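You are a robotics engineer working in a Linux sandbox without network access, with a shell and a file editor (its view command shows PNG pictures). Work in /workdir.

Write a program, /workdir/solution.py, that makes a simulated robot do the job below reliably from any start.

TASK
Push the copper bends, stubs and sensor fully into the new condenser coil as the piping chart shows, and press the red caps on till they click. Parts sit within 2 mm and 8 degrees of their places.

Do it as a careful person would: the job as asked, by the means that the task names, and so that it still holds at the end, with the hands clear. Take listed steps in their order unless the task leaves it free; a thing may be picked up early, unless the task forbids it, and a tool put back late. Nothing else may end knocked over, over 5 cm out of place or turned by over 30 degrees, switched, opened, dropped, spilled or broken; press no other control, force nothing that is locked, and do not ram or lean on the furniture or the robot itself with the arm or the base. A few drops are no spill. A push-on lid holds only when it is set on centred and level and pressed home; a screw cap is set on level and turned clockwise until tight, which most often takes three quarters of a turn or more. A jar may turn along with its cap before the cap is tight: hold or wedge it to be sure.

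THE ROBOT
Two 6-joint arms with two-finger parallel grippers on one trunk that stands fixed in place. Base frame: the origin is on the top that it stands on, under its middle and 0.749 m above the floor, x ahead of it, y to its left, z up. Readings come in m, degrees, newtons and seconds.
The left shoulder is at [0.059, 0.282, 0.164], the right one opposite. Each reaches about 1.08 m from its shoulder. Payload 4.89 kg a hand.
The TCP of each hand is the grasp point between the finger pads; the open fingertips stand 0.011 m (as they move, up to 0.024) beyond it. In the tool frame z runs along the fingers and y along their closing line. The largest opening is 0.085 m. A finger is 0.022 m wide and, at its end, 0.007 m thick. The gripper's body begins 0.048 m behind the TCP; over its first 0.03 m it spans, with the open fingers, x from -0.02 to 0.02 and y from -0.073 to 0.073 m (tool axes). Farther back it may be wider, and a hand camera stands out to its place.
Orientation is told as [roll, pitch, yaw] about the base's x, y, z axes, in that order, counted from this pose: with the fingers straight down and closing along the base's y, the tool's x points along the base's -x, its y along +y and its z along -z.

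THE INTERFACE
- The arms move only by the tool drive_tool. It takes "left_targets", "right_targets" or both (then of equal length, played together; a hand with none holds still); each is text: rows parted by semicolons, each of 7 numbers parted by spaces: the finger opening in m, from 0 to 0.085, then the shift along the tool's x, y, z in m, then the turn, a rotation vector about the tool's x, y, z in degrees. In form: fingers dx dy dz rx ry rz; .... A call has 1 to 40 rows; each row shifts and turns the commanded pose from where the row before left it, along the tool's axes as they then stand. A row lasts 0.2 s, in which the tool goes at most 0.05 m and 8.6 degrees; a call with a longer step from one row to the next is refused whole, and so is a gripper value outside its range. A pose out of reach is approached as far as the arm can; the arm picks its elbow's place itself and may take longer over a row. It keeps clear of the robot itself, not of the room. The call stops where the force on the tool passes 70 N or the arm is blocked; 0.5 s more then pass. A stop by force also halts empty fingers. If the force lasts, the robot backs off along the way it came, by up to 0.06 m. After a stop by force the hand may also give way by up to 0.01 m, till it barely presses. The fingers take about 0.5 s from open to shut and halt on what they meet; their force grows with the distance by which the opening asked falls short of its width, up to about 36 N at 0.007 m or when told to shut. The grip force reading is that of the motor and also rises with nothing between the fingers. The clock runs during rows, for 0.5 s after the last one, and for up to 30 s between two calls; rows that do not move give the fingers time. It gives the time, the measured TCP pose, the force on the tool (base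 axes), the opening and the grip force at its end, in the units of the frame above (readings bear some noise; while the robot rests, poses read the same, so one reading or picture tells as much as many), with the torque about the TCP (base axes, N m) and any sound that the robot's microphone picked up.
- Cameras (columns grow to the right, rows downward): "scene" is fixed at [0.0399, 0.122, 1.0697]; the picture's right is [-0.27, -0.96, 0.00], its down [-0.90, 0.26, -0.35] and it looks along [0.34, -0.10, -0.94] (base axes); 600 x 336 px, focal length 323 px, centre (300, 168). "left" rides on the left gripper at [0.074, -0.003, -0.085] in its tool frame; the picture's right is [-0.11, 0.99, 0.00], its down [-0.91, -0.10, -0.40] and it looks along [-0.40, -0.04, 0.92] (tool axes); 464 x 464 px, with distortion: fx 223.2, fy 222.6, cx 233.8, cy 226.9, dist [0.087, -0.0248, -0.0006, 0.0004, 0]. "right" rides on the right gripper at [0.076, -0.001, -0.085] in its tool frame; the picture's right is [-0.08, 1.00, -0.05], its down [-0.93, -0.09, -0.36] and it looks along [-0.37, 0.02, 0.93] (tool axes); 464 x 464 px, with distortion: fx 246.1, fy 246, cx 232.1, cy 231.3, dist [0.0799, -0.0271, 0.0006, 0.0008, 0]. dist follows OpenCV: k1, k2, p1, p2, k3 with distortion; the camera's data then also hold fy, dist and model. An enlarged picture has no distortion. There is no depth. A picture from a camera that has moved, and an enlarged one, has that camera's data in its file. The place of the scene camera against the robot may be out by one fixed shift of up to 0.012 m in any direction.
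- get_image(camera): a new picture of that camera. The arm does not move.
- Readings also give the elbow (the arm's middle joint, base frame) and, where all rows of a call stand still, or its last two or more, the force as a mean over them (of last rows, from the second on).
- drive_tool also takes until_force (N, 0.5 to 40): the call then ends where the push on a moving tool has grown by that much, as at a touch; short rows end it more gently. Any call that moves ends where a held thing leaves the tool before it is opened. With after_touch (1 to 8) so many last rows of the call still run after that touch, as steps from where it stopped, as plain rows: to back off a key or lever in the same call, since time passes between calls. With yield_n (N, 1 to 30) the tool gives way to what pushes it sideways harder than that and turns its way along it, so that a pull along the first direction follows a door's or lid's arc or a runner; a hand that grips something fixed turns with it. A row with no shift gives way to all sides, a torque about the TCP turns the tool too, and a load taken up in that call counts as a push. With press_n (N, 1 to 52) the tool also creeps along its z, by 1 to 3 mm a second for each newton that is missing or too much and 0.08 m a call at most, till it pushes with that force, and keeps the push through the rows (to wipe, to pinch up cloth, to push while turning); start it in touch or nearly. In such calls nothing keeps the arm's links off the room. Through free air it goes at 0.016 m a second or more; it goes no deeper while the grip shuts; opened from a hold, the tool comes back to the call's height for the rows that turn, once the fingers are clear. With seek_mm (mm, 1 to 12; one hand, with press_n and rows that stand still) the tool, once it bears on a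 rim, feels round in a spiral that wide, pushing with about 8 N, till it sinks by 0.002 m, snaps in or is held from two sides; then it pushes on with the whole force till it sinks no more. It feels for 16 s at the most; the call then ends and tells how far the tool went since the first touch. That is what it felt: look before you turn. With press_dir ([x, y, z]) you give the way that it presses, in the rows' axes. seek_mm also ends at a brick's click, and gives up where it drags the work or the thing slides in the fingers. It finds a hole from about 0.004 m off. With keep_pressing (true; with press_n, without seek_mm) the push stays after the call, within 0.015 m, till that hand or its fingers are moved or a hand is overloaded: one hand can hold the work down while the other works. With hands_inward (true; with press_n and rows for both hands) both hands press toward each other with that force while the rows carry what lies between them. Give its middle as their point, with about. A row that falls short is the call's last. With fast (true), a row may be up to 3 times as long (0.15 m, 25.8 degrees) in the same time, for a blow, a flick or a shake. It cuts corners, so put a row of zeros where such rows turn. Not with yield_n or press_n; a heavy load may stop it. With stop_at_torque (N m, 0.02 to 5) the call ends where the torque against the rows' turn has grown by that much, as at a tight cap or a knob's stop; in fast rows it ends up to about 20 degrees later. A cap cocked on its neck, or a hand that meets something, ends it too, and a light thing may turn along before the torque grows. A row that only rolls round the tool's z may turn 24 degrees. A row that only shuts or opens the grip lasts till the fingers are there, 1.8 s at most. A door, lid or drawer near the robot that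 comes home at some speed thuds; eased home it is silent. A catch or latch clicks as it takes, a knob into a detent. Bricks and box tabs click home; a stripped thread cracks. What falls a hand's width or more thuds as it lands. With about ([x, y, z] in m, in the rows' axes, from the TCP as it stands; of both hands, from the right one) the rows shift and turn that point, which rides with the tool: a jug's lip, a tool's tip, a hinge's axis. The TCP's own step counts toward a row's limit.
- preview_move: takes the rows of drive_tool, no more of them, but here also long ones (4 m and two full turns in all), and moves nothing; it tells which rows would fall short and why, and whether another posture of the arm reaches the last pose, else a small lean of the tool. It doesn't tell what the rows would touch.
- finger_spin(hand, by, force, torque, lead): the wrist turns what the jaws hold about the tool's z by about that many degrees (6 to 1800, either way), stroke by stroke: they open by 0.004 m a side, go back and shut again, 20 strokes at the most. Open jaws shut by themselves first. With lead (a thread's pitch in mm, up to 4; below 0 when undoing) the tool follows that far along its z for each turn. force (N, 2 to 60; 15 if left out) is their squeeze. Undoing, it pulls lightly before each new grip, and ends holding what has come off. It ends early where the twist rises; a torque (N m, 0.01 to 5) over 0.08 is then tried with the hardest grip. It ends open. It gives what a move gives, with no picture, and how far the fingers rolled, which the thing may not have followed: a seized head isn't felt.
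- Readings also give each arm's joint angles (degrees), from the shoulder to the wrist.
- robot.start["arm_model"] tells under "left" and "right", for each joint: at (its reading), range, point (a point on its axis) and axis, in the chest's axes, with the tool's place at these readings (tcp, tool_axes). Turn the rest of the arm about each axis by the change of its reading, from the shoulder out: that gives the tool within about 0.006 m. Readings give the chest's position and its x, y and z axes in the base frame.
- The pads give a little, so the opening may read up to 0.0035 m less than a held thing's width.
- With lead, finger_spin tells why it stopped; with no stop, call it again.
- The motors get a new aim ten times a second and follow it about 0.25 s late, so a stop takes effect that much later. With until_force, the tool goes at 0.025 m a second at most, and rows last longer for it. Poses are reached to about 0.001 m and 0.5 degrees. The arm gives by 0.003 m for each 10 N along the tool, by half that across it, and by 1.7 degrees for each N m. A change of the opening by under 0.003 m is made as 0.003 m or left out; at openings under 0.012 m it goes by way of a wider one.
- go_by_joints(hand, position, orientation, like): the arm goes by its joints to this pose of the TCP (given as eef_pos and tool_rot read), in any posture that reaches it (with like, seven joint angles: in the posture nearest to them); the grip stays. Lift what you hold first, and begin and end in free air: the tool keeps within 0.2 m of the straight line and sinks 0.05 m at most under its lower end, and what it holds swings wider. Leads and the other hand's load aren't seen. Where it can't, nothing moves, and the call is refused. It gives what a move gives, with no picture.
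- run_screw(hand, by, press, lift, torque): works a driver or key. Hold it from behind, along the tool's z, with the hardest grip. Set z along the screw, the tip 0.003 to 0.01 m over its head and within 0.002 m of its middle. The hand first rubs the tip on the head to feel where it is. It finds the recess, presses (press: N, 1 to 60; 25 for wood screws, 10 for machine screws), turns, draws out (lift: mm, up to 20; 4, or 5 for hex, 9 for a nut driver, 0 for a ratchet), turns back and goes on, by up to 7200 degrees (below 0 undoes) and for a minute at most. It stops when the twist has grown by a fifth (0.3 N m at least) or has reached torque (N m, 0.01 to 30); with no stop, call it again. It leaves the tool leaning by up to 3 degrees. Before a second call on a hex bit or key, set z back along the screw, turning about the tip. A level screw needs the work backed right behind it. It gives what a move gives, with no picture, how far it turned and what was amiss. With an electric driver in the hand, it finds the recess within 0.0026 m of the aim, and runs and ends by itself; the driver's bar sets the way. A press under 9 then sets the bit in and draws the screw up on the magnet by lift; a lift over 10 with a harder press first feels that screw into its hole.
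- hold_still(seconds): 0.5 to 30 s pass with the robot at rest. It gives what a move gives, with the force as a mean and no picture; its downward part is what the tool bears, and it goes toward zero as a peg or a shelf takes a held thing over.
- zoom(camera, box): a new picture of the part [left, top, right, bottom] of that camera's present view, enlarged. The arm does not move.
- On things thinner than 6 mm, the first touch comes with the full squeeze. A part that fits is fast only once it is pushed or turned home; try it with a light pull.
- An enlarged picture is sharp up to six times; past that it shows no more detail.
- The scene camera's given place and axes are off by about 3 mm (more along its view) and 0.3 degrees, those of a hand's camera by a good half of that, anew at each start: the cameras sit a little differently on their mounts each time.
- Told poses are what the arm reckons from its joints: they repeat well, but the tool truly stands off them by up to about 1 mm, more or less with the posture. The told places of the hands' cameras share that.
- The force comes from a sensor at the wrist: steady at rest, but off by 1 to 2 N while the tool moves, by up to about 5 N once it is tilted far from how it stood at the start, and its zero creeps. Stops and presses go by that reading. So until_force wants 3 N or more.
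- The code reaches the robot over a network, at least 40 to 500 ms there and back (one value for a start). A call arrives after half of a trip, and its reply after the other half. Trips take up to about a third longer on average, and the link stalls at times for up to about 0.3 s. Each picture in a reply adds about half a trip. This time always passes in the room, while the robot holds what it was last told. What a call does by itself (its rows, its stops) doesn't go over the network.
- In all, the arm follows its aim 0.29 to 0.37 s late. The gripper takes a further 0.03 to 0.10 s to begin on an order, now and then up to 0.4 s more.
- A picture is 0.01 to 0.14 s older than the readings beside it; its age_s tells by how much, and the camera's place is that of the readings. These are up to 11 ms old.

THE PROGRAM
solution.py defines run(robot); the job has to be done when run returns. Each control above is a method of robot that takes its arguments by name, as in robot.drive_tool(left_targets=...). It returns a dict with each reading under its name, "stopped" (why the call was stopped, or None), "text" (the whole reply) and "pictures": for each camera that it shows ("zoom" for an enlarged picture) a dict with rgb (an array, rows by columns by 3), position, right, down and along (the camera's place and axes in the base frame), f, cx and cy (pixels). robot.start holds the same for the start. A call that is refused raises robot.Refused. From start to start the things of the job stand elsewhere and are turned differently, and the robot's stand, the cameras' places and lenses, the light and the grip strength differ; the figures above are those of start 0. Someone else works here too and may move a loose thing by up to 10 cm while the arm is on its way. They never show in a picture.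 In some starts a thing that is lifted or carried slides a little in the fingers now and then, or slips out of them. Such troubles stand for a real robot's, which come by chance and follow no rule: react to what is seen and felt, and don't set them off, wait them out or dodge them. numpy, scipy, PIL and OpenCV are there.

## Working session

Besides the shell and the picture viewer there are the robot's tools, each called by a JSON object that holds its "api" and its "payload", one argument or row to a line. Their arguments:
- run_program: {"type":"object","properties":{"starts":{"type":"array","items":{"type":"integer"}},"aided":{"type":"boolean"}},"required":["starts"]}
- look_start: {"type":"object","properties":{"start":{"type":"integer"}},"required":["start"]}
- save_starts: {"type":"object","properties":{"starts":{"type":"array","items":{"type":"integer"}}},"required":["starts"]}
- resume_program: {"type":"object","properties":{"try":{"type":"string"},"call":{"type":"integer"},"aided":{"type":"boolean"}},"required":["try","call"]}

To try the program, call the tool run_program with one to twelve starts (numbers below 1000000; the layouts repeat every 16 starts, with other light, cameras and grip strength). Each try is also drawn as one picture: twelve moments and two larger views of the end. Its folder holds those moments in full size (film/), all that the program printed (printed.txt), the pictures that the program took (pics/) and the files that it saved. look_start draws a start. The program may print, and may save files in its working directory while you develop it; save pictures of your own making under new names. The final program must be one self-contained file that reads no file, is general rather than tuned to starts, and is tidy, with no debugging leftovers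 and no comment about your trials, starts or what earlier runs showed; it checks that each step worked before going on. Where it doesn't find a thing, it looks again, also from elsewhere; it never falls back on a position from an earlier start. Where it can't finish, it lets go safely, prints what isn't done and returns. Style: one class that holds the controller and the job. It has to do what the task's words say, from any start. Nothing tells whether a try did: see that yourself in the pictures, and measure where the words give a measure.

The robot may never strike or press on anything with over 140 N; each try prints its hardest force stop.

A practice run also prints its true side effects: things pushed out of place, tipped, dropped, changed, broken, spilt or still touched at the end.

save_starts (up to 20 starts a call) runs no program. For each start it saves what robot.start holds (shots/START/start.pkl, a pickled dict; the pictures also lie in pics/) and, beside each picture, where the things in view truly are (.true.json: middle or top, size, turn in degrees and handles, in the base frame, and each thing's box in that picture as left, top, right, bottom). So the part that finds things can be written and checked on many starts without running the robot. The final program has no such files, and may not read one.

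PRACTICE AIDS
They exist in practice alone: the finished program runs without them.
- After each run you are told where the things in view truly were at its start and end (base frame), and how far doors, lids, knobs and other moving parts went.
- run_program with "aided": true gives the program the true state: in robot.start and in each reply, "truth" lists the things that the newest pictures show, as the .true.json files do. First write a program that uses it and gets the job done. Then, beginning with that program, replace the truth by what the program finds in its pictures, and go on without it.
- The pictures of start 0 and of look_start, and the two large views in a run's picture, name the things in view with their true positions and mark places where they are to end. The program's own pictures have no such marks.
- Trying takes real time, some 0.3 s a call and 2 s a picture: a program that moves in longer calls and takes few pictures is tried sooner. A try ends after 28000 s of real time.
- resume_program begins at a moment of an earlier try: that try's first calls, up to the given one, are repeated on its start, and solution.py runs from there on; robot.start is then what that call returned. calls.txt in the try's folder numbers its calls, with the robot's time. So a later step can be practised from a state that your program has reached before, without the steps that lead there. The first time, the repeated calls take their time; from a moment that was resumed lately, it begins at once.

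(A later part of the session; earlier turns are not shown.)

```bash
cd /workdir/dev; sed -n 1,460p main.py
```

```text
"""Fits the bends, stubs, sensor and caps into the condenser coil as its piping chart shows.

The coil's tube ends locate the work and calibrate the hand cameras. Each part is found by its
outline, gripped where the arm has room, measured in the fingers by the other hand's camera, led
into its place by touch, and pressed home with the shut fingertips.

Poses are 4 x 4 matrices, lengths are in metres and angles in degrees. The coil's frame lies on the
bench under its middle, x towards the back row. A part's frame lies at its foot, z up.
"""
import heapq
import itertools
import math
from functools import lru_cache
from types import SimpleNamespace

import cv2
import numpy as np
from numpy.linalg import inv, norm
from scipy.optimize import least_squares, minimize
from scipy.spatial import cKDTree
from scipy.spatial.transform import Rotation

SIDE = {"left": 1.0, "right": -1.0}
OTHER = {"left": "right", "right": "left"}
DOWN = np.diag([-1.0, 1.0, -1.0, 1.0])
MIRROR = {"left": np.diag([1.0, -1.0, 1.0, 1.0]), "right": np.eye(4)}

# The right arm; the left one is its mirror image.
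SHOULDER = np.array([0.06, -0.42, 0.164])
UPPER_ARM, FOREARM, WRIST_SIDE, WRIST, TOOL = 0.425, 0.392, 0.134, 0.1, 0.242
JOINT_RANGE = np.array([[-130, -75, 18, -58, 20, -169], [130, 105, 160, 266, 160, 169]])
PARKED_JOINTS = (-22, 102, 80, 90, -82)
WIDE, JAW_SPARE = 0.085, 0.008
ARM_YIELD = 0.0003  # metres for each newton
ARM_PLATES = [((-0.04, y - 0.1, -0.02), (0.162, y + 0.1, 0.004)) for y in (-0.42, 0.42)]
SHOULDER_RIM = np.array([[0.058 * math.cos(turn), y, 0.058 * math.sin(turn), 0.012]
                         for y in (0.17, 0.195) for turn in np.radians(range(0, 360, 15))])
# The robot refuses to come closer to itself than this.
ELBOW_LIMIT, ARMS_APART = 158, 0.036
HAND_GUARD = np.array([[0, 0, -0.02, 0.073], [0, 0, -0.06, 0.073], [0.082, 0, -0.099, 0.034]])

# The work at nominal size; the measured pitch of the coil scales it.
PITCH, TUBE, RIM_RADIUS, RIM_HEIGHT = 0.031, 0.006, 0.0082, 0.095
HOLES = np.array([[(row - 0.5) * PITCH * 0.75 ** 0.5, (5.75 - row / 2 - i) * PITCH, RIM_HEIGHT]
                  for row in (0, 1) for i in range(12)])
WELL = np.array([-0.042, 0.0, 0.092])
HEIGHT = {"short": 0.0365, "tall": 0.0525, "necked": 0.044, "collared": 0.05, "sensor": 0.0415,
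          "cap": 0.017}
DEPTH = {"short": 0.009, "tall": 0.009, "necked": 0.009, "collared": 0.009, "sensor": 0.02,
         "cap": 0.012}
SPAN = {"short": PITCH, "tall": PITCH * 3 ** 0.5}
PROFILE_MM = {
    "necked": [(0, 5.2), (1, 6), (25, 6), (30, 3.15), (44, 3.15)],
    "collared": [(0, 5.2), (1, 6), (35.5, 6), (36, 8.2), (37, 8.2), (38, 6), (50, 6)],
    "sensor": [(0, 2.3), (1, 2.85), (21, 2.85), (21.1, 5.7), (38.5, 5.7), (41.5, 3.8)],
    "cap": [(0, 9), (16, 9), (17, 8.2)],
}
# Where a part can be pinched: the point between the pads, the turns that take y to the closing
# line, the width there and a cost.
FACES, ENDS = [(0, 0, 0), (0, 0, 180)], [(90, 0, 0), (-90, 0, 0)]
LEGS, ALL_ROUND = [(0, 0, 90), (0, 0, 270)], [(0, 0, turn) for turn in range(0, 360, 15)]
PINCHES = {
    "short": [((0, 0, 0.0305), FACES, 0.012, 0), ((0, 0, 0.0155), LEGS, 0.043, 2),
              ((0, 0, 0.006), LEGS, 0.043, 3),
              *(((x, 0, z), LEGS, 0.012, 4) for x in (-0.0155, 0.0155) for z in (0.005, 0.012))],
    "tall": [((0, 0, 0.0475), FACES, 0.012, 0), ((0, 0, 0.029), LEGS, 0.0657, 2),
             ((0, 0, 0.0465), ENDS, 0.012, 4),
             *(((x, 0, z), LEGS, 0.012, 4) for x in (-0.0268, 0.0268) for z in (0.007, 0.019, 0.031))],
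    "necked": [((0, 0, 0.039), ALL_ROUND, 0.0063, 0), ((0, 0, 0.021), ALL_ROUND, 0.012, 2),
               ((0, 0, 0.007), ALL_ROUND, 0.012, 3), ((0, 0, 0.022), ENDS, 0.044, 3)],
    "collared": [((0, 0, 0.046), ALL_ROUND, 0.012, 0), ((0, 0, 0.021), ALL_ROUND, 0.012, 2),
                 ((0, 0, 0.007), ALL_ROUND, 0.012, 3), ((0, 0, 0.025), ENDS, 0.05, 3)],
    "sensor": [((0, 0, 0.034), ALL_ROUND, 0.0114, 0), ((0, 0, 0.027), ALL_ROUND, 0.0114, 2),
               ((0, 0, 0.006), ALL_ROUND, 0.0057, 3), ((0, 0, 0.0207), ENDS, 0.0415, 4)],
    "cap": [((0, 0, 0.0115), ALL_ROUND, 0.018, 0), ((0, 0, 0.005), ALL_ROUND, 0.018, 2),
            ((0, 0, 0.0085), ENDS, 0.017, 3)],
}
# Where that point lies on the pads: beside their middle, behind their edge, and a cost.
ON_PAD = [(0, 0.007, 0), (0, 0.0045, 0.4), (-0.006, 0.007, 0.7), (0.006, 0.007, 0.7),
          (-0.0075, 0.003, 1.2), (0.0075, 0.003, 1.2)]
NAME = {"short": "short bend", "tall": "tall bend", "necked": "necked stub",
        "collared": "collared stub", "sensor": "sensor", "cap": "cap"}
# What is left over of the parts that go into the coil gets a second turn before the caps.
STAGES = (("short",), ("tall",), ("necked", "collared"), ("sensor",)) * 2 + (("cap",),)

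# Boxes (low and high corner) to keep out of: the coil, and the bench's fixed equipment round it.
COIL_TOP = [((-0.0335, -0.1975, 0.077), (0.0335, 0.1975, 0.081)),
            ((-0.022, -0.187, 0.08), (0.022, 0.187, RIM_HEIGHT)),
            ((-0.052, -0.012, 0.069), (-0.033, 0.012, 0.073)),
            ((-0.048, -0.006, 0.07), (-0.036, 0.006, 0.092))]
FITTED_PARTS = [((-0.022, -0.187, RIM_HEIGHT), (0.022, 0.187, 0.141))]
COIL_FOOT = [((-0.032, -0.19, 0), (0.032, 0.19, 0.078)),
             ((-0.05, -0.203, 0), (0.05, 0.203, 0.008)),
             ((-0.039, 0.127, 0), (0.039, 0.169, 0.048)),
             ((-0.039, -0.169, 0), (0.039, -0.127, 0.048))]
RACK = [((-0.101, -0.064, 0), (0.101, 0.064, 0.016))]
HOLDER = [((-0.007, -0.007, 0), (0.007, 0.007, 0.02)),
          ((-0.016, -0.01, 0), (0.016, 0.01, 0.004)),
          ((-0.01, -0.016, 0), (0.01, 0.016, 0.004))]
TALL_FIXTURES = [((0.38, -2, 0), (0.6, 2, 2)),
                 ((0.108, 0.445, 0), (0.172, 1.5, 0.066)),
                 ((0.24, 0.41, 0), (0.305, 0.475, 0.245)),
                 ((0.2, 0.455, 0), (0.345, 0.6, 0.285)),
                 ((0.15, 0.5, 0), (0.22, 0.57, 0.265)),
                 ((0.17, 0.665, 0), (0.4, 1.5, 0.275))]

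STILL = (0, 0, 0, 0, 0, 0)
LEAST_ROOM = 0.001
PRESS_FORCES = (51, 56, 61)
SEATED_WITHIN = 0.0012


def pose(shift=(0, 0, 0), turn=(0, 0, 0)):
    """A pose from a shift and a rotation vector."""
    frame = np.eye(4)
    frame[:3, :3] = cv2.Rodrigues(np.radians(np.asarray(turn, float)))[0]
    frame[:3, 3] = shift
    return frame


def turn_of(frame):
    return Rotation.from_matrix(frame[:3, :3]).as_rotvec(degrees=True)


def raised(frame, height):
    return pose((0, 0, height)) @ frame


def downward(position, yaw=0.0, pitch=0.0):
    """A tool pose with the fingers down, pitched about their closing line."""
    return pose(position, (0, 0, yaw)) @ pose(turn=(0, pitch, 0)) @ DOWN


def apply(frame, points):
    return np.asarray(points) @ frame[:3, :3].T + frame[:3, 3]


def unit(vectors):
    return vectors / np.maximum(norm(vectors, axis=-1, keepdims=True), 1e-12)


def grid(*axes):
    return np.stack(np.meshgrid(*axes, indexing="ij"), -1).squeeze()


def lattice(*axes):
    """All the points of a grid, one a row."""
    return grid(*axes).reshape(-1, len(axes))


def boxes(corners, radius=0.0):
    """Solids, one a row: three axes, middle, half sizes and the radius of a skin round the box."""
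    low, high = np.array(corners, float).transpose(1, 0, 2)
    return np.c_[np.tile(np.eye(3).ravel(), (len(low), 1)), (low + high) / 2, abs(high - low) / 2,
                 np.full(len(low), radius)]


def rod(start, end, radius, half_width=0.0):
    """A round-ended solid between two points, which may be widened along x."""
    start, end = np.asarray(start, float), np.asarray(end, float)
    z = unit(end - start)
    y = unit(np.array([0, z[2], -z[1]])) if abs(z[0]) < 0.9999 else np.array([0.0, 1.0, 0.0])
    x = [y[1] * z[2] - y[2] * z[1], y[2] * z[0], -y[1] * z[0]]
    sizes = [half_width, 0, norm(end - start) / 2, radius]
    return np.concatenate([x, y, z, (start + end) / 2, sizes])[None]


def moved(frame, solids):
    axes = solids[:, :9].reshape(-1, 3, 3) @ frame[:3, :3].T
    return np.hstack([axes.reshape(-1, 9), apply(frame, solids[:, 9:12]), solids[:, 12:]])


def padded(solids, margin):
    return np.c_[solids[:, :15], solids[:, 15] + margin]


def distances(points, solids):
    """How far each point is from the nearest solid; below zero inside it."""
    axes = solids[:, :9].reshape(-1, 3, 3).transpose(1, 0, 2)
    local = axes @ points.T - (axes * solids[:, 9:12]).sum(2)[..., None]
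    beyond = abs(local) - solids[:, 12:15].T[..., None]
    outside = np.sqrt((np.maximum(beyond, 0) ** 2).sum(0)) + np.minimum(beyond.max(0), 0)
    return (outside - solids[:, 15:]).min(0)


def spacing(frame, spheres, solids):
    """The least distance from spheres (x, y, z, radius) that ride on a frame to the solids."""
    return (distances(apply(frame, spheres[:, :3]), solids) - spheres[:, 3]).min()


def crossed(eye, rays, solids):
    """Which rays from the eye meet one of the solids."""
    hit = np.zeros(rays.shape[:-1], bool)
    for solid in solids:
        axes, half = solid[:9].reshape(3, 3), solid[12:15] + solid[15]
        slope = 1 / (axes @ rays.reshape(-1, 3).T + 1e-12)
        middle, spread = (axes @ (solid[9:12] - eye))[:, None] * slope, half[:, None] * abs(slope)
        enter, leave = (middle - spread).max(0), (middle + spread).min(0)
        hit |= ((enter < leave) & (enter > 0)).reshape(hit.shape)
    return hit


def balls(solids):
    """Spheres that stand for the solids in tests of clearance."""
    found = []
    for solid in solids:
        step = max(1.3 * solid[15], 0.007)
        ticks = [np.linspace(-half, half, math.ceil(2 * half / step) + 1) for half in solid[12:15]]
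        points = lattice(*ticks) @ solid[:9].reshape(3, 3) + solid[9:12]
        found.append(np.c_[points, np.full(len(points), solid[15])])
    return np.vstack(found)


def fingertip(gap):
    """How far the fingertips stand beyond the TCP at this opening."""
    return math.sqrt(0.057 ** 2 - (gap / 2 - 0.0057) ** 2) - 0.0328


def finger_solids(gap):
    tip, y = fingertip(gap), gap / 2
    one = boxes([((-0.011, y, tip - 0.037), (0.011, y + 0.007, tip)),
                 ((-0.0075, y + 0.007, tip - 0.04), (0.0075, y + 0.0135, tip - 0.0065))])
    return np.vstack([one, moved(MIRROR["left"], one)])


@lru_cache(None)
def hand_solids(gap):
    """The gripper in the tool frame; the last solid is its camera."""
    tip, y = fingertip(gap), gap / 2
    knuckle = (0, 0.057 + 0.14 * gap, -0.063 - 0.3 * gap)
    links = np.vstack([rod((0, y + 0.007, tip - 0.044), (0, 0.013, -0.078), 0.007, 0.0125),
                       rod((0, y + 0.025, tip - 0.049), knuckle, 0.008, 0.008)])
    return np.vstack([finger_solids(gap), links, moved(MIRROR["left"], links),
                      boxes([((-0.003, -0.026, -0.1), (0.003, 0.026, -0.066))], 0.018),
                      rod((0, 0, -0.125), (0, 0, -0.265), 0.046),
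                      boxes([((-0.047, -0.008, -0.115), (-0.04, 0.008, -0.092))], 0.016),
                      rod((0.05, 0, -0.115), (0.082, 0, -0.099), 0.027)])


@lru_cache(None)
def hand_balls(gap):
    return balls(hand_solids(gap))


def joints_for(hand, tool):
    """The joint angles that give this tool pose with the elbow up, or None."""
    tool = MIRROR[hand] @ tool @ MIRROR[hand]
    x, y, z = tool[:3, 3] - TOOL * tool[:3, 2] - SHOULDER
    if math.hypot(x, y) < WRIST_SIDE + 0.025:
        return None
    pan = math.atan2(y, x) - math.asin(WRIST_SIDE / math.hypot(x, y))
    local = pose(turn=(0, 0, -math.degrees(pan))) @ tool @ DOWN
    dip = math.atan2(local[0, 2], local[2, 2])
    out = math.sqrt(x * x + y * y - WRIST_SIDE ** 2) - WRIST * math.cos(dip)
    up = z + WRIST * math.sin(dip)
    cosine = (out * out + up * up - UPPER_ARM ** 2 - FOREARM ** 2) / (2 * UPPER_ARM * FOREARM)
    if max(abs(cosine), abs(local[1, 2])) >= 1:
        return None
    elbow = math.acos(cosine)
    lift = math.atan2(out, up) - math.atan2(FOREARM * math.sin(elbow), UPPER_ARM + FOREARM * cosine)
    joints = np.degrees([pan, lift, elbow, lift + elbow - dip, math.acos(-local[1, 2]),
                         -math.atan2(local[1, 0], local[1, 1])])
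    return joints if ((joints > JOINT_RANGE[0]) & (joints < JOINT_RANGE[1])).all() else None


def arm_frames(hand, joints):
    """The frames of the shoulder, elbow, wrist and tool."""
    pan, lift, bend, dip, roll, spin = joints
    shoulder = MIRROR[hand] @ pose(SHOULDER, (0, 0, pan)) @ pose(turn=(0, lift, 0))
    elbow = shoulder @ pose((0, 0, UPPER_ARM), (0, bend, 0))
    wrist = elbow @ pose((0, WRIST_SIDE, FOREARM), (0, -dip, 0))
    tool = wrist @ pose((WRIST, 0, 0), (90 - roll, 0, 0)) @ DOWN @ pose((0, 0, TOOL), (0, 0, spin))
    return shoulder, elbow, wrist, tool @ MIRROR[hand]


@lru_cache(None)
def link_solids():
    """The upper arm, forearm and wrist, each in its own frame."""
    return (np.vstack([rod((0, 0, 0), (0, 0.16, 0), 0.066),
                       rod((0, 0.138, 0), (0, 0.138, UPPER_ARM), 0.06),
                       rod((0, 0, UPPER_ARM), (0, 0.16, UPPER_ARM), 0.066)]),
            rod((0, 0.007, 0), (0, 0.007, FOREARM), 0.05),
            np.vstack([rod((0, -0.155, 0), (0, 0, 0), 0.05),
                       rod((-0.025, 0, 0), (WRIST, 0, 0), 0.05)]))


@lru_cache(None)
def link_balls():
    return [balls(solids) for solids in link_solids()]


def pan_limit(hand, solids):
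    """How far outwards an arm can swing before its shoulder's housing meets the solids."""
    for pan in range(-20, JOINT_RANGE[0, 0], -1):
        if spacing(arm_frames(hand, (pan, 0, 0, 0, 0, 0))[0], SHOULDER_RIM, solids) < 0:
            break
    return pan


@lru_cache(None)
def parking(hand, limit):
    """The resting place of an arm with this pan limit, and the room that its upper arm takes there."""
    shoulder, _, _, tool = arm_frames(hand, (max(-52, limit + 3), *PARKED_JOINTS))
    return SimpleNamespace(tool=tool, solids=padded(moved(shoulder, link_solids()[0]), ARMS_APART))


@lru_cache(None)
def trunk():
    """The robot's middle with the mast of its scene camera."""
    return np.vstack([boxes([((-0.11, -0.028, 0), (0.078, 0.028, 0.105)),
                             ((-0.055, -0.055, 0), (0.055, 0.055, 0.07))]),
                      rod((0, 0, 0.1), (-0.15, 0, 0.8), 0.025)])


@lru_cache(None)
def arm_base(hand):
    return moved(MIRROR[hand], rod(SHOULDER * [1, 1, 0], SHOULDER, 0.068))


@lru_cache(None)
def shape(kind, scale):
    """A part as a run of rings, as points all over its skin, and as solids."""
    if kind in SPAN:
        arc, half, radius = np.linspace(0, np.pi / 2, 7), SPAN[kind] / 2, PITCH / 2
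        leg = HEIGHT[kind] - TUBE - radius
        x = np.r_[-half, -half, radius - half - radius * np.cos(arc)]
        z, lean = np.r_[0, 0.001, leg + radius * np.sin(arc)], np.r_[0, 0, arc]
        x, z, lean = np.r_[x, -x[::-1]], np.r_[z, z[::-1]], np.r_[lean, np.pi - lean[::-1]]
        radii = np.where(z > 0, TUBE, 0.0052)
        knots = np.c_[x, 0 * x, np.maximum(z, TUBE)][[0, 3, 6, 11, 14, 17]] * scale
        solids = np.vstack([rod(a, b, TUBE + 0.001) for a, b in zip(knots, knots[1:])])
    else:
        z, radii = np.array(PROFILE_MM[kind]).T / 1000
        x = lean = 0 * z
        core = radii.max() - 0.005
        solids = boxes([((-core, -core, 0.005), (core, core, z[-1] * scale - 0.005))], 0.005)
    around = np.linspace(0, 2 * np.pi, 24, endpoint=False)[:, None]
    across = np.c_[np.cos(lean), 0 * lean, -np.sin(lean)][:, None]
    spokes = np.cos(around) * across + np.sin(around) * [0, 1, 0]
    rings = (np.c_[x, 0 * x, z][:, None] + radii[:, None, None] * spokes) * scale
    skin = [np.linspace(a, b, int(norm(a - b, axis=1).max() / 0.0008) + 2)
            for a, b in zip(rings, rings[1:])]
    pieces = {"sensor": {"copper": rings[:3], "blue": rings[3:]},
              "cap": {"red": rings}}.get(kind, {"copper": rings})
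    return SimpleNamespace(rings=rings, pieces=pieces, skin=np.vstack(skin).reshape(-1, 3), solids=solids,
                           spins=[pose(turn=turn) for turn in (FACES if kind in SPAN else ALL_ROUND)],
                           middle=np.array([0, 0, HEIGHT[kind] * scale / 2]))


@lru_cache(None)
def holds(kind, scale):
    """The ways to hold a part: cost, the tool's pose and the pinched point in its frame, and width."""
    found, skin = [], shape(kind, scale).skin
    for point, turns, width, cost in PINCHES[kind]:
        point, width = np.multiply(point, scale), width * scale
        jaws = np.vstack([finger_solids(width + spare) for spare in (0.001, JAW_SPARE)])
        for pitch, (aside, depth, extra) in itertools.product(range(-165, 181, 15), ON_PAD):
            jaw = downward((0, 0, 0), 0, pitch) @ pose((aside, 0, depth - fingertip(width)))
            for turn in turns:
                tool = pose(point, turn) @ jaw
                if kind in SPAN or turn == turns[0]:
                    fits = distances(apply(inv(tool), skin), jaws).min() > 0
                if fits:
                    lean = math.acos(np.clip(-tool[2, 2], -1, 1))
                    found.append((cost + extra + 3 * lean, tool, point, width))
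    return found


def loose_part(kind, frame, quality):
    """A part on the bench: not yet examined closely, nor found blocked by something on top of it."""
    return SimpleNamespace(kind=kind, pose=frame, quality=quality, examined=False, blocked=False)


def alike(grip, other):
    return grip.hand == other.hand and norm((grip.tool - other.tool) * [1, 1, 1, 30]) < 0.45


def signature(kind, frame):
    """A pose in round numbers, without the turns that leave this kind of part as it is."""
    across = np.outer(frame[:3, 0], frame[:3, 0]) * (kind in SPAN)
    return tuple(np.c_[frame[:3, 2:], across].round(3).flat)


def varied(guesses):
    """The first five (kind, pose) that differ, with two at most of one kind and lean."""
    chosen = []
    for kind, frame in guesses:
        rivals = [other[:3, 2] for its_kind, other in chosen
                  if its_kind == kind and abs(other[2, 2] - frame[2, 2]) < 0.4]
        if len(chosen) < 5 and len(rivals) < 2 and all(axis @ frame[:3, 2] < 0.95 for axis in rivals):
            chosen.append((kind, frame))
    return chosen


def project(view, points, camera=None):
    """The pixels at which a view shows these points."""
    camera = view.camera if camera is None else camera
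    local = (points - camera[:3, 3]) @ camera[:3, :3]
    flat = local[..., :2] / np.maximum(local[..., 2:], 1e-3)
    r2 = np.minimum((flat * flat).sum(-1, keepdims=True), 2.5)
    return flat * (1 + view.dist[0] * r2 + view.dist[1] * r2 * r2) * view.focal + view.centre


def rays_of(view, pixels):
    flat = bent = (pixels - view.centre) / view.focal
    for _ in range(4):
        r2 = np.minimum((flat * flat).sum(-1, keepdims=True), 2.5)
        flat = bent / (1 + view.dist[0] * r2 + view.dist[1] * r2 * r2)
    return flat @ view.camera[:3, :2].T + view.camera[:3, 2]


def pixels_per_metre(view, point):
    return view.focal[0] / max((point - view.camera[:3, 3]) @ view.camera[:3, 2], 0.05)


def sample(image, pixels):
    """The image's values at these pixels; zero outside it."""
    where = pixels.reshape(len(pixels), -1, 2).astype(np.float32)
    values = cv2.remap(image, where, None, cv2.INTER_LINEAR)
    return values.reshape(pixels.shape[:-1] + image.shape[2:])


def blurred(image, sigma):
    return cv2.GaussianBlur(image.astype(np.float32), (0, 0), sigma)


def ramp(values, low, high):
    return np.clip((values - low) / (high - low), 0, 1).astype(np.float32)


def disc(radius):
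    return cv2.getStructuringElement(cv2.MORPH_ELLIPSE, (2 * round(radius) + 1,) * 2)


def shown(view, solids):
    """The mask of where the solids lie in a view."""
    height, width = view.rgb.shape[:2]
    pixels = grid(np.arange(1.5, height, 4), np.arange(1.5, width, 4))[..., ::-1]
    hit = crossed(view.camera[:3, 3], rays_of(view, pixels), solids)
    return cv2.resize(hit.astype(np.float32), (width, height))


def silhouette(rings, border):
    """The mask of a run of projected rings, and where its first pixel lies."""
    corner = np.floor(rings.min((0, 1))) - border
    mask = np.zeros((np.ceil(rings.max((0, 1))) - corner + border + 1).astype(int)[::-1], np.uint8)
    fine = np.round((rings - corner) * 16).astype(np.int32)
    for i in range(len(fine) - 1):
        cv2.fillConvexPoly(mask, cv2.convexHull(fine[i:i + 2].reshape(-1, 2)), 1, shift=4)
    return mask, corner


class CoilFitter:
    """Drives both arms and does the job. A step that does not work raises RuntimeError."""

    def __init__(self, robot):
        self.robot = robot
        self.state = robot.start
        self.aim = {hand: self.tool(hand) for hand in SIDE}
        self.gap = dict.fromkeys(SIDE, WIDE)
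```

```bash
cd /workdir/dev; sed -n 460,965p main.py
```

```text
        self.gap = dict.fromkeys(SIDE, WIDE)
        self.trim = {hand: np.eye(4) for hand in SIDE}
        self.wood = {}
        self.lens = {hand: self.view_of(hand, robot.start["pictures"][hand]) for hand in SIDE}
        self.mount = {hand: inv(self.tool(hand)) @ self.lens[hand].camera for hand in SIDE}
        self.pan_limit = dict.fromkeys(SIDE, JOINT_RANGE[0, 0])
        self.coil = {}
        self.work = np.eye(4)
        self.chart = None
        self.scale = 1.0
        self.slots = []
        self.parts = []
        self.held = None
        self.slides = {hand: [0.0] for hand in SIDE}
        self.worker = "right"
        self.surveys = 0
        self.surveyed = False
        self.clicks = 0
        self.mishaps = []
        self.tried = []
        self.random = np.random.default_rng(0)

    # ------------------------------------------------------------------ room to move

    def shape(self, kind):
        return shape(kind, self.scale)

    def screens(self):
        """What stands high enough to hide a part, apart from the arms."""
        solids = [trunk()] + [arm_base(hand) for hand in SIDE]
        if self.coil:
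            solids += [moved(self.work, boxes(np.array(COIL_TOP) * self.scale)),
                       moved(self.work, boxes(TALL_FIXTURES))]
        else:
            solids.append(boxes([((0.56, -2, 0), (1, 2, 2)), ((0.35, -2, 0), (1, 2, 0.29))]))
        if self.chart is not None:
            solids.append(moved(self.chart, boxes([((-0.003, -0.216, 0), (0.006, 0.216, 0.31))])))
        elif self.coil:
            solids.append(moved(self.work, boxes([((0.17, -0.4, 0), (0.4, 0.4, 0.12)),
                                                  ((0.22, -0.4, 0), (0.4, 0.4, 0.28))])))
        solids += [moved(self.work @ slot.pose, self.shape(slot.kind).solids)
                   for slot in self.slots if slot.filled]
        return np.vstack(solids)

    def low_fixtures(self):
        things = (((0, 0, 0), COIL_FOOT), ((-0.105, 0, 0), HOLDER),
                  ((0.0175, 0.305, 0), RACK), ((0.0175, -0.305, 0), RACK))
        return np.vstack([moved(self.work @ pose(place), boxes(np.array(corners) * self.scale))
                          for place, corners in things] + [boxes(ARM_PLATES)])

    def bench(self):
        return boxes([((-1, -2, -1), (2, 2, self.work[2, 3]))])

    def obstacles(self, but=None):
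        loose = [moved(part.pose, self.shape(part.kind).solids) for part in self.parts if part is not but]
        return np.vstack([self.screens(), self.low_fixtures()] + loose)

    def arm_solids(self, hand):
        """The whole arm as it stands now; the last solid is its camera."""
        frames = arm_frames(hand, np.delete(self.state[hand + "_joint angles"], 2))
        return np.vstack([moved(frame, link) for frame, link in zip(frames, link_solids())]
                         + [moved(self.tool(hand), hand_solids(self.gap[hand]))])

    def clearance(self, hand, tool, gap, solids, floor=-0.001, load=None):
        """The arm's room among the solids, weighted by how much each part of it needs; -1 out of reach."""
        spheres = hand_balls(gap) if load is None else np.vstack([hand_balls(gap), load])
        lowest = (apply(tool, spheres[:, :3])[:, 2] - spheres[:, 3]).min() - self.work[2, 3]
        joints = joints_for(hand, tool) if lowest > floor else None
        if joints is None:
            return -1.0
        shoulder, elbow, wrist, _ = arm_frames(hand, joints)
        upper_arm = np.vstack([arm_base(hand), moved(shoulder, link_solids()[0])])
        forearm = padded(moved(elbow, link_solids()[1]), 0.007)
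        solids = np.vstack([solids, parking(OTHER[hand], self.pan_limit[OTHER[hand]]).solids])
        return min(spacing(tool, spheres, np.vstack([solids, forearm])),
                   spacing(elbow, link_balls()[1], solids),
                   spacing(wrist, link_balls()[2], np.vstack([solids, upper_arm, self.bench()])),
                   3 * spacing(shoulder, link_balls()[0], trunk()),
                   3 * spacing(tool, HAND_GUARD, upper_arm) - max(gap - 0.035, 0),
                   5 * lowest + 0.0025,
                   0.015 * min(ELBOW_LIMIT - joints[2], joints[0] - self.pan_limit[hand]))

    def load(self, hand):
        """What the hand carries, as spheres in the tool frame."""
        if self.held is None or hand != self.worker:
            return None
        return balls(moved(self.held.pose, self.shape(self.held.kind).solids))

    @staticmethod
    def sweep(hand, start, end):
        """Tool poses, a row apart, along the straight way between two sets of joint angles."""
        probe = [arm_frames(hand, joints)[3] for joints in np.linspace(start, end, 7)]
        steps = [inv(a) @ b for a, b in zip(probe, probe[1:])]
        rows = 6 * max(max(norm(step[:3, 3]) / 0.043, norm(turn_of(step)) / 7.8) for step in steps)
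        return [arm_frames(hand, joints)[3] for joints in np.linspace(start, end, int(rows) + 2)[1:]]

    @staticmethod
    def effort(start, end):
        return norm((end - start) * [1.3, 1.2, 1.0, 0.5, 0.8, 0.6]) / 100

    def route(self, hand, goal, detours=0):
        """The shortest clear way to the goal through raised poses and random detours, or None."""
        solids = np.vstack([self.obstacles(), padded(self.arm_solids(OTHER[hand]), ARMS_APART)])
        start, gap, load = self.aim[hand], self.gap[hand], self.load(hand)
        ends = [(end, self.clearance(hand, end, gap, solids, -1, load)) for end in (start, goal)]
        if joints_for(hand, start) is None or ends[1][1] <= 0:
            return None

        def clear(tool):
            need = min(room - 0.2 * abs(room) + 0.12 * norm(tool[:3, 3] - end[:3, 3]) for end, room in ends)
            return self.clearance(hand, tool, gap, solids, 0.02, load) > min(need, 0.025)

        stops = [raised(end, height) for end in (start, goal) for height in (0.06, 0.13, 0.22)]
        stops += [pose(np.array([x, y * SIDE[hand], 0.36]) - end[:3, 3]) @ end
                  for x, y in ((0.38, 0.2), (0.4, 0.5)) for end in (start, goal, DOWN)]
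        stops += [pose(self.random.normal((0, 0, 0.05), 0.06)) @ end @ pose(turn=self.random.normal(0, 12, 3))
                  for end in (start, goal) * detours]
        nodes = [joints_for(hand, tool) for tool in [start, goal] + list(filter(clear, stops))]
        ways, queue = {}, [(0.0, 0.0, 0, 0)]
        while queue and 1 not in ways:
            _, cost, node, before = heapq.heappop(queue)
            if node in ways:
                continue
            leg = self.sweep(hand, nodes[before], nodes[node]) if node else []
            if all(map(clear, leg)):
                ways[node] = ways.get(before, []) + leg
                for after, joints in enumerate(nodes):
                    total = cost + self.effort(nodes[node], joints) + 0.03
                    heapq.heappush(queue, (total + self.effort(joints, nodes[1]), total, after, node))
        return ways.get(1)

    # ------------------------------------------------------------------ moving

    def tool(self, hand):
        frame = pose(self.state[hand + "_eef_pos"])
        frame[:3, :3] = Rotation.from_euler("xyz", self.state[hand + "_tool_rot"], True).as_matrix()
        return frame @ DOWN

    def stands_at(self, hand, goal):
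        miss = inv(goal) @ self.tool(hand)
        return norm(miss[:3, 3]) < 0.004 and norm(turn_of(miss)) < 2

    def drive(self, hand, rows, **options):
        """Plays rows of shifts and turns; tells whether the call was stopped."""
        text = "; ".join(" ".join(f"{v:.6f}" for v in (self.gap[hand], *row)) for row in rows)
        try:
            self.state = self.robot.drive_tool(**{hand + "_targets": text}, **options)
        except self.robot.Refused as refusal:
            raise RuntimeError(f"a move was refused: {refusal}") from refusal
        heard = str(self.state.get("heard", ""))
        self.clicks += "snap" in heard or "click" in heard
        if self.held is not None and self.gap[self.worker] == 0:
            self.check_grip()
        return bool(self.state["stopped"])

    def settle(self, hand, goal):
        """Lets a free hand catch up, then makes up a small miss; tells whether it was stopped."""
        for share in (0, 1):
            miss = inv(self.tool(hand)) @ goal
            free = norm(miss[:3, 3]) < 0.012 and norm(self.state[hand + "_wrist_force"]) < 7
            row = share * free * np.r_[miss[:3, 3], np.clip(turn_of(miss), -4, 4)]
            if not self.stands_at(hand, goal) and self.drive(hand, [row]):
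                return True
        return False

    def follow(self, hand, way, step=0.048, **options):
        """Moves in straight lines through the poses; tells whether it got to the last."""
        poses = [self.aim[hand]]
        for goal in way:
            start, change = poses[-1], inv(poses[-1]) @ goal
            shift, turn = change[:3, 3], turn_of(change)
            count = int(max(norm(shift) / step, norm(turn) / 8.4)) + 1
            poses += [start @ pose(shift * i / count, turn * i / count) for i in range(1, count + 1)]
        steps = [inv(a) @ b for a, b in zip(poses, poses[1:])]
        rows = [(*change[:3, 3], *turn_of(change)) for change in steps]
        stopped = any(self.drive(hand, rows[i:i + 40], **options) for i in range(0, len(rows), 40))
        if not (stopped or options):
            stopped = self.settle(hand, poses[-1])
        arrived = not stopped and self.stands_at(hand, poses[-1])
        miss = inv(poses[-1]) @ self.tool(hand)
        share = 0.0 if options and not stopped else 0.3 if arrived else 1.0
        self.aim[hand] = poses[-1] @ pose(share * miss[:3, 3], share * turn_of(miss))
        return arrived

    def go(self, hand, *way, **options):
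        if not self.follow(hand, way, **options):
            raise RuntimeError(f"the {hand} hand was held up")

    def back_off(self, hand, height, step=0.02):
        """Rises out of a touch, after which the arm's aim has to be read anew."""
        goal = raised(self.aim[hand], height)
        self.follow(hand, [goal], step)
        if self.state["stopped"]:
            self.follow(hand, [goal], step, until_force=20)
        self.aim[hand] = self.tool(hand)

    def travel(self, hand, goal, onward=()):
        """Goes round all obstacles. Parks the other arm if it is in the way, here or onward."""
        other, way = padded(self.arm_solids(OTHER[hand]), ARMS_APART), None
        if all(self.clearance(hand, tool, self.gap[hand], other, -1) > 0 for tool in onward):
            way = self.route(hand, goal) or self.route(hand, goal, 8)
        if way is None:
            self.park(OTHER[hand])
            way = self.route(hand, goal) or self.route(hand, goal, 25)
        if way is None:
            raise RuntimeError(f"the {hand} hand has no clear way")
        self.go(hand, *way)

    def park(self, hand):
        """Takes the arm out of the work, if there is a way."""
        goal = parking(hand, self.pan_limit[hand]).tool
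        if not self.stands_at(hand, goal):
            way = self.route(hand, goal) or self.route(hand, goal, 25)
            if way is not None:
                self.go(hand, *way)

    def set_gap(self, hand, gap):
        gap = round(min(gap, WIDE), 3)
        if gap != self.gap[hand]:
            self.gap[hand] = gap
            if self.drive(hand, [STILL] * 2):
                self.aim[hand] = self.tool(hand)
                self.drive(hand, [STILL] * 2)

    def force(self, hand):
        return self.state[hand + "_wrist_force"][2]

    def press(self, hand, force):
        """Bears down until the wrist reads this force, aiming inwards as far as the arm yields outwards."""
        inwards = unit((apply(MIRROR[hand], SHOULDER) - self.aim[hand][:3, 3]) * [1, 1, 0])
        way = (0.18 * inwards - [0, 0, 1]) @ self.aim[hand][:3, :3]
        lowest = self.tool(hand)[2, 3] - 0.015
        for gain in (0.75, 1, 1, 1, 1, 1, 1, 1):
            missing = force - self.force(hand)
            if missing < 2 or self.tool(hand)[2, 3] < lowest:
                break
            count = int(missing / 7) + 1
            row = (*gain * ARM_YIELD * missing / count * way, 0, 0, 0)
            if self.drive(hand, [row] * count + [STILL]):
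                break
        self.aim[hand] = self.tool(hand)
        return self.aim[hand][2, 3]

    def feel_down(self, hand, goal, force):
        """Creeps to the goal or until it meets something; gives the height left to go."""
        self.follow(hand, [goal], 0.0012, until_force=force)
        return self.tool(hand)[2, 3] - goal[2, 3]

    def easiest(self, hand, choices, gap, room, test=None):
        """Of (cost, pose) choices, the cheapest to get to that leaves this much room."""
        now, solids, ranked = joints_for(hand, self.aim[hand]), self.obstacles(), []
        for cost, tool in choices:
            joints = joints_for(hand, tool)
            if joints is not None and now is not None:
                ranked.append((cost + self.effort(now, joints), tool))
        for _, tool in sorted(ranked, key=lambda choice: choice[0]):
            if self.clearance(hand, tool, gap, solids) > room and (test is None or test(tool)):
                return tool
        raise RuntimeError(f"the {hand} hand has no room there")

    def visit(self, hand, frame, yaw=0.0, pitch=0.0):
        """Takes the open hand to a viewpoint, or as near to it as there is room; False if it cannot."""
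        turned = downward((0, 0, 0), yaw, pitch)
        offsets = lattice((0, 0.04, 0.08, 0.14), np.arange(4) * 0.05 * SIDE[hand], (0, 0.03, 0.06))
        choices = [(8 * abs(offset).sum(), frame @ pose(offset, (0, 100 * offset[0], 0)) @ turned)
                   for offset in offsets]
        try:
            self.set_gap(hand, WIDE)
            self.travel(hand, self.easiest(hand, choices, WIDE, 0.02))
            return True
        except RuntimeError:
            return False

    # ------------------------------------------------------------------ taking pictures

    def view_of(self, hand, picture):
        camera = pose(picture["position"])
        axes = np.array([picture["right"], picture["down"], picture["along"]]).T
        camera[:3, :3] = Rotation.from_matrix(axes).as_matrix()
        return SimpleNamespace(
            rgb=np.asarray(picture["rgb"]), camera=camera @ self.trim[hand],
            focal=np.array([picture["f"], picture.get("fy", picture["f"])]),
            centre=np.array([picture["cx"], picture["cy"]]) - 0.5, dist=picture.get("dist", (0, 0)))

    def look(self, hand, point=None, radius=0.06):
        """A picture by the hand's camera, whole or enlarged round a point."""
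        if point is None:
            return self.view_of(hand, self.robot.get_image(camera=hand)["pictures"][hand])
        lens = self.lens[hand]
        lens.camera, size = self.tool(hand) @ self.mount[hand], np.array(lens.rgb.shape[1::-1])
        half = int(np.clip(radius * pixels_per_metre(lens, point), size.min() / 12 + 1, size.min() / 2))
        middle = np.clip(project(lens, point), half, size - half).astype(int)
        box = [int(v) for v in (*(middle - half), *(middle + half))]
        return self.view_of(hand, self.robot.zoom(camera=hand, box=box)["pictures"]["zoom"])

    @staticmethod
    def mark_colours(view, point, backdrop):
        """Maps copper, red and blue things about as far off as the point. Warmth is red over green."""
        detail = pixels_per_metre(view, point)
        log = np.log(blurred(view.rgb, 0.7 if detail < 1500 else 1.2) + 8)
        view.warmth, yellow = log[..., 0] - log[..., 1], log[..., 1] - log[..., 2]
        window = np.ones((int(0.012 * detail) * 2 + 1,) * 2, np.uint8)
        ground = cv2.morphologyEx(cv2.medianBlur(view.warmth, 5), cv2.MORPH_OPEN, window)
        view.ground, view.light = np.maximum(ground, backdrop), log.mean(2)
        view.warm = ramp(view.warmth - view.ground, 0.04, 0.14)
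        view.red = ramp(view.warmth - yellow, 0.15, 0.35)
        view.blue = ramp(-view.warmth - yellow, 0.05, 0.35)

    def mark_parts(self, view, point, backdrop):
        """Marks the colours, with a tube's gleams and dark bore, but without the coil's blue foot."""
        self.mark_colours(view, point, backdrop)
        detail = pixels_per_metre(view, point)

        def shaped(image, operation, radius):
            return cv2.morphologyEx(image, operation, disc(radius * detail))

        core = shaped(ramp(view.warm, 0.3, 1), cv2.MORPH_OPEN, 0.0005)
        gleam = ramp(shaped(shaped(view.light, cv2.MORPH_OPEN, 0.0005), cv2.MORPH_TOPHAT, 0.005), 0.2, 0.35)
        gleam *= shaped(core, cv2.MORPH_DILATE, 0.0025) * (1 - view.blue)
        added = np.maximum(shaped(np.maximum(core, gleam), cv2.MORPH_CLOSE, 0.0045) - view.warm, 0)
        view.warm += added
        view.warmth += added * np.maximum(view.ground + 0.2 - view.warmth, 0)
        view.red = shaped(view.red, cv2.MORPH_DILATE, 0.0007)
        plate = shown(view, moved(self.work, boxes(np.array(COIL_FOOT) * self.scale, 0.002))) > 0
        tint = blurred(view.rgb[..., 2], 1) - blurred(view.rgb[..., 0], 1)
        paint = tint[plate & (view.blue * view.seen > 0.5)]
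        if len(paint):
            view.blue[plate] *= ramp(tint[plate] / np.percentile(paint, 70), 1.3, 1.7)

    @staticmethod
    def colour_map(view, colour):
        """How much each pixel looks like this colour; copper and red may pass for each other."""
        if colour == "blue":
            return view.blue
        return view.warm * (0.6 + 0.4 * (view.red if colour == "red" else 1 - view.red))

    def bench_warmth(self, views):
        """The warmth of the wood round the coil, as these views of one camera show it."""
        spots = apply(self.work, grid((-0.1, -0.08, 0.08, 0.1, 0.12), np.linspace(-0.2, 0.2, 41), 0))
        colours = np.vstack([sample(blurred(view.rgb, 2), project(view, spots)) for view in views])
        log = np.log(colours[colours[..., 0] > 1.1 * colours[..., 2] + 15] + 8)
        return np.median(log[:, 0] - log[:, 1]) if len(log) else 0.15

    def look_down(self, hand, point, radius=None):
        """A picture of the bench, with its parts and what is hidden in it marked."""
        view = self.look(hand) if radius is None else self.look(hand, point, radius)
        arms = np.vstack([self.arm_solids(hand)[:-1], self.arm_solids(OTHER[hand])])
        view.seen = ramp(shown(view, np.vstack([self.screens(), padded(arms, 0.002)])), 0.5, 0)
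        self.mark_parts(view, point, self.wood[hand, "whole" if radius is None else "zoom"])
        return view

    def vantage(self, hand, point, earlier):
        """A tool pose with a free, slanting view of the point from a new side."""
        choices, solids = [], self.screens()
        for yaw, pitch, right, down in itertools.product(range(0, 360, 30), (0, -15, 20),
                                                         (-0.4, 0, 0.4), (-0.4, -0.1)):
            tool = downward((0, 0, 0), yaw, pitch)
            camera = tool @ self.mount[hand]
            sight = camera[:3, :3] @ unit(np.array([right, down, 1]))
            apart = min([math.degrees(math.acos(min(sight @ unit(point - view.camera[:3, 3]), 1)))
                         for view in earlier] + [55])
            cost = abs(math.degrees(math.acos(-sight[2])) - 35) / 15 + (55 - apart) / 8 + abs(pitch) / 60
            cost += self.random.uniform(0, 2 * self.failures(point))
            choices += [(cost + 10 * far, pose(point - far * sight - camera[:3, 3]) @ tool)
                        for far in (0.25, 0.32, 0.42)]
        around = point + lattice((-0.004, 0.004), (-0.004, 0.004), (-0.015, 0.025))

        def free(tool):
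            eye = (tool @ self.mount[hand])[:3, 3]
            upper_arm = moved(arm_frames(hand, joints_for(hand, tool))[0], link_solids()[0])
            return not crossed(eye, around - eye, np.vstack([solids, upper_arm])).any()

        return self.easiest(hand, choices, self.gap[hand], 0.025, free)

    # ------------------------------------------------------------------ the coil and its chart

    @staticmethod
    def spot_coil(view):
        """x, y, z, yaw and scale of the coil from the pattern of its tube ends, or None."""
        plane = grid(np.arange(0.08, 0.65, 0.0015), np.arange(-0.4, 0.4, 0.0015) + view.camera[1, 3],
                     RIM_HEIGHT)
        log = np.log(blurred(view.rgb, 0.8) + 8)
        warmth = sample(log[..., 0] - log[..., 1], project(view, plane))
        spots = blurred(warmth, 4.5) - blurred(warmth, 8)
        spots = plane[(spots == cv2.dilate(spots, np.ones((13, 13)))) & (spots > 0.015)][:, :2]
        tree, spots, holes = cKDTree(spots), spots @ [1, 1j], HOLES[:, :2] @ [1, 1j]
        margins = lattice((-0.028, 0.028), np.linspace(-0.186, 0.186, 49)) @ [1, 1j]
        tint, fits = log[..., 0] - log[..., 2] - 1, []
        for first, second in itertools.permutations(spots, 2):
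            factor = (second - first) / (holes[10] - holes[1])
            if 0.88 < abs(factor) < 1.12 and factor.real > 0:
                laid = first + factor * (holes - holes[1])
                miss, match = tree.query(np.c_[laid.real, laid.imag])
                good = miss < 0.006
                if good.sum() >= 20:
                    factor, middle = np.polyfit(holes[good], spots[match][good], 1)
                    plate = middle + factor * margins
                    plate = np.c_[plate.real, plate.imag, np.full(len(plate), COIL_TOP[0][1][2])]
                    doubt = sample(tint, project(view, plate)).mean() - good.sum() / 100
                    fits.append((doubt, good.sum(), factor, middle))
        _, count, factor, middle = min(fits, key=lambda fit: fit[0], default=(0, 0, 0, 0))
        if count < 23:
            return None
        return np.array([middle.real, middle.imag, RIM_HEIGHT, np.angle(factor, True), abs(factor)])

    @staticmethod
    def rim_points(coil, radius):
        """Points round all the rims, and their outward directions."""
        around = np.linspace(0, 2 * np.pi, 20, endpoint=False)
        spokes = np.tile(np.c_[np.cos(around), np.sin(around), 0 * around], (24, 1))
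        frame = pose(coil[:3], (0, 0, coil[3]))
        points = (np.repeat(HOLES * [1, 1, 0], 20, 0) + radius * spokes) * coil[4]
        return apply(frame, points), spokes @ frame[:3, :3].T

    def rim_edges(self, view, camera, coil, radius, reach):
        """Where the view shows rims against the end plate: their numbers, pixels and normals."""
        points, spokes = self.rim_points(coil, radius)
        slant = (camera[:3, 3] - points) / (camera[2, 3] - coil[2])
        pixels = project(view, points, camera)
        inside = ((pixels > 10) & (pixels < np.array(view.rgb.shape[1::-1]) - 10)).all(1)
        offsets = np.linspace(-reach, reach, 41)
        lines = project(view, points[:, None] + spokes[:, None] * offsets[:, None], camera)
        colours = sample(blurred(view.rgb, 0.8), lines)
        fall = -np.gradient(colours[..., 0] - colours[..., 2], axis=1) * np.exp(-(offsets / reach) ** 2 / 2)
        peak = fall.argmax(1)
        use = inside & ((slant * spokes).sum(1) < 0.08) & (norm(slant, axis=1) < 1.25)
        if use.sum() < 20:
            raise RuntimeError("the coil is out of view")
        use = np.flatnonzero(use & (peak % 40 > 0) & (fall.max(1) > 0.4 * np.median(fall.max(1)[use])))
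        along = unit(project(view, points + np.cross([0, 0, 1e-3], spokes), camera) - pixels)
        return use, lines[use, peak[use]], along[use, ::-1] * [1, -1]

    def fit_coil(self, views, coil, rim_height=None):
        """Fits the coil, and the camera's error on its mount, to the rims in several views."""
        prior = np.r_[coil, RIM_RADIUS, np.zeros(6)]
        spread = np.r_[0.02, 0.02, 0.01, 3, 0.03, 0.0002, [0.002] * 3, [0.2] * 3]
        values = prior.copy()
        if rim_height is not None:
            prior[2], spread[2] = rim_height, 0.0001

        def misses(trial, edges):
            points = self.rim_points(trial, trial[5])[0]
            trim = pose(trial[6:9], trial[9:])
            off = [((found - project(view, points[use], view.camera @ trim)) * normals).sum(1)
                   for view, (use, found, normals) in zip(views, edges)]
            return np.r_[0.3 * np.arcsinh(np.concatenate(off) / 0.5), (trial - prior) / spread]

        for reach in (0.005, 0.004, 0.003, 0.002, 0.0012, 0.0012):
            trim = pose(values[6:9], values[9:])
            edges = [self.rim_edges(view, view.camera @ trim, values, values[5], reach) for view in views]
            result = least_squares(misses, values, x_scale=spread, args=(edges,), max_nfev=12)
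            values = result.x
        if np.median(abs(result.fun)) > 0.3:
            raise RuntimeError("the coil's tube ends do not fit the pictures")
        return values[:5], pose(values[6:9], values[9:])

    def place_coil(self, hand, coil):
        self.scale = float(coil[4])
        self.work = self.coil[hand] = pose(coil[:3] - [0, 0, RIM_HEIGHT * coil[4]], (0, 0, coil[3]))
        finished = moved(self.work, boxes(np.array(FITTED_PARTS) * self.scale))
        self.pan_limit = {either: pan_limit(either, finished) for either in SIDE}

    def find_coil(self):
        for hand, x, y in (("right", 0.33, -0.08), ("right", 0.36, -0.2), ("left", 0.33, 0.05),
                           ("left", 0.42, -0.08), ("right", 0.42, -0.32), ("left", 0.3, 0.2)):
            if self.visit(hand, pose((x, y, 0.37))):
                view = self.look(hand)
                coil = self.spot_coil(view)
                if coil is not None:
                    self.visit(hand, pose((x, coil[1] + np.copysign(0.12, coil[1] - y), 0.36)))
                    return self.fit_coil([view, self.look(hand)], coil)[0]
        raise RuntimeError("the coil was not found")

    def calibrate(self, hand, coil):
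        """Measures the coil as this arm reckons it: by views from all round, and by a touch."""
        frame, side, views, wide = raised(self.work, RIM_HEIGHT * self.scale), SIDE[hand], [], []
        for y, height, yaw, radius in ((0.12, 0.09, 0, 0.07), (0, 0.14, 80, 0.11), (0, 0.14, -30, 0.11),
                                       (0, 0.14, -140, 0.11), (0, 0.25, -60, 0.19), (-0.12, 0.09, 0, 0.07)):
            if self.visit(hand, frame @ pose((0.04 * (y != 0), y * side, height)), yaw * side):
                views.append(self.look(hand, apply(frame, (0, y * side, 0)), radius))
                wide += [self.look(hand)] if len(views) == 3 else []
        if len(views) < 3:
            raise RuntimeError(f"the {hand} hand cannot get over the coil")
        self.place_coil(hand, self.fit_coil(views, coil)[0])
        self.wood[hand, "zoom"] = self.bench_warmth(views)
        self.wood[hand, "whole"] = self.bench_warmth(wide)
        coil, self.trim[hand] = self.fit_coil(views, coil, self.touch_coil(hand))
        self.place_coil(hand, coil)
        return coil

    def touch_coil(self, hand):
        """The height of the coil's rims, felt with the shut fingertips."""
        self.set_gap(hand, 0)
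        spots = HOLES * self.scale + [0, 0, fingertip(0) + 0.03]
        choices = [(30 * abs(spot[1]), self.work @ downward(spot)) for spot in spots]
        above = self.easiest(hand, choices, 0, 0.025)
        self.travel(hand, above, [raised(above, -0.03)])
        zero = self.force(hand)
        self.go(hand, raised(above, -0.022), until_force=8)
        if self.feel_down(hand, raised(above, -0.04), 5) < 0.002:
            raise RuntimeError("the coil was not felt where it is seen")
        height = self.press(hand, zero + 11) - fingertip(0)
        self.back_off(hand, 0.05)
        return height

    def locate_chart(self, view):
```

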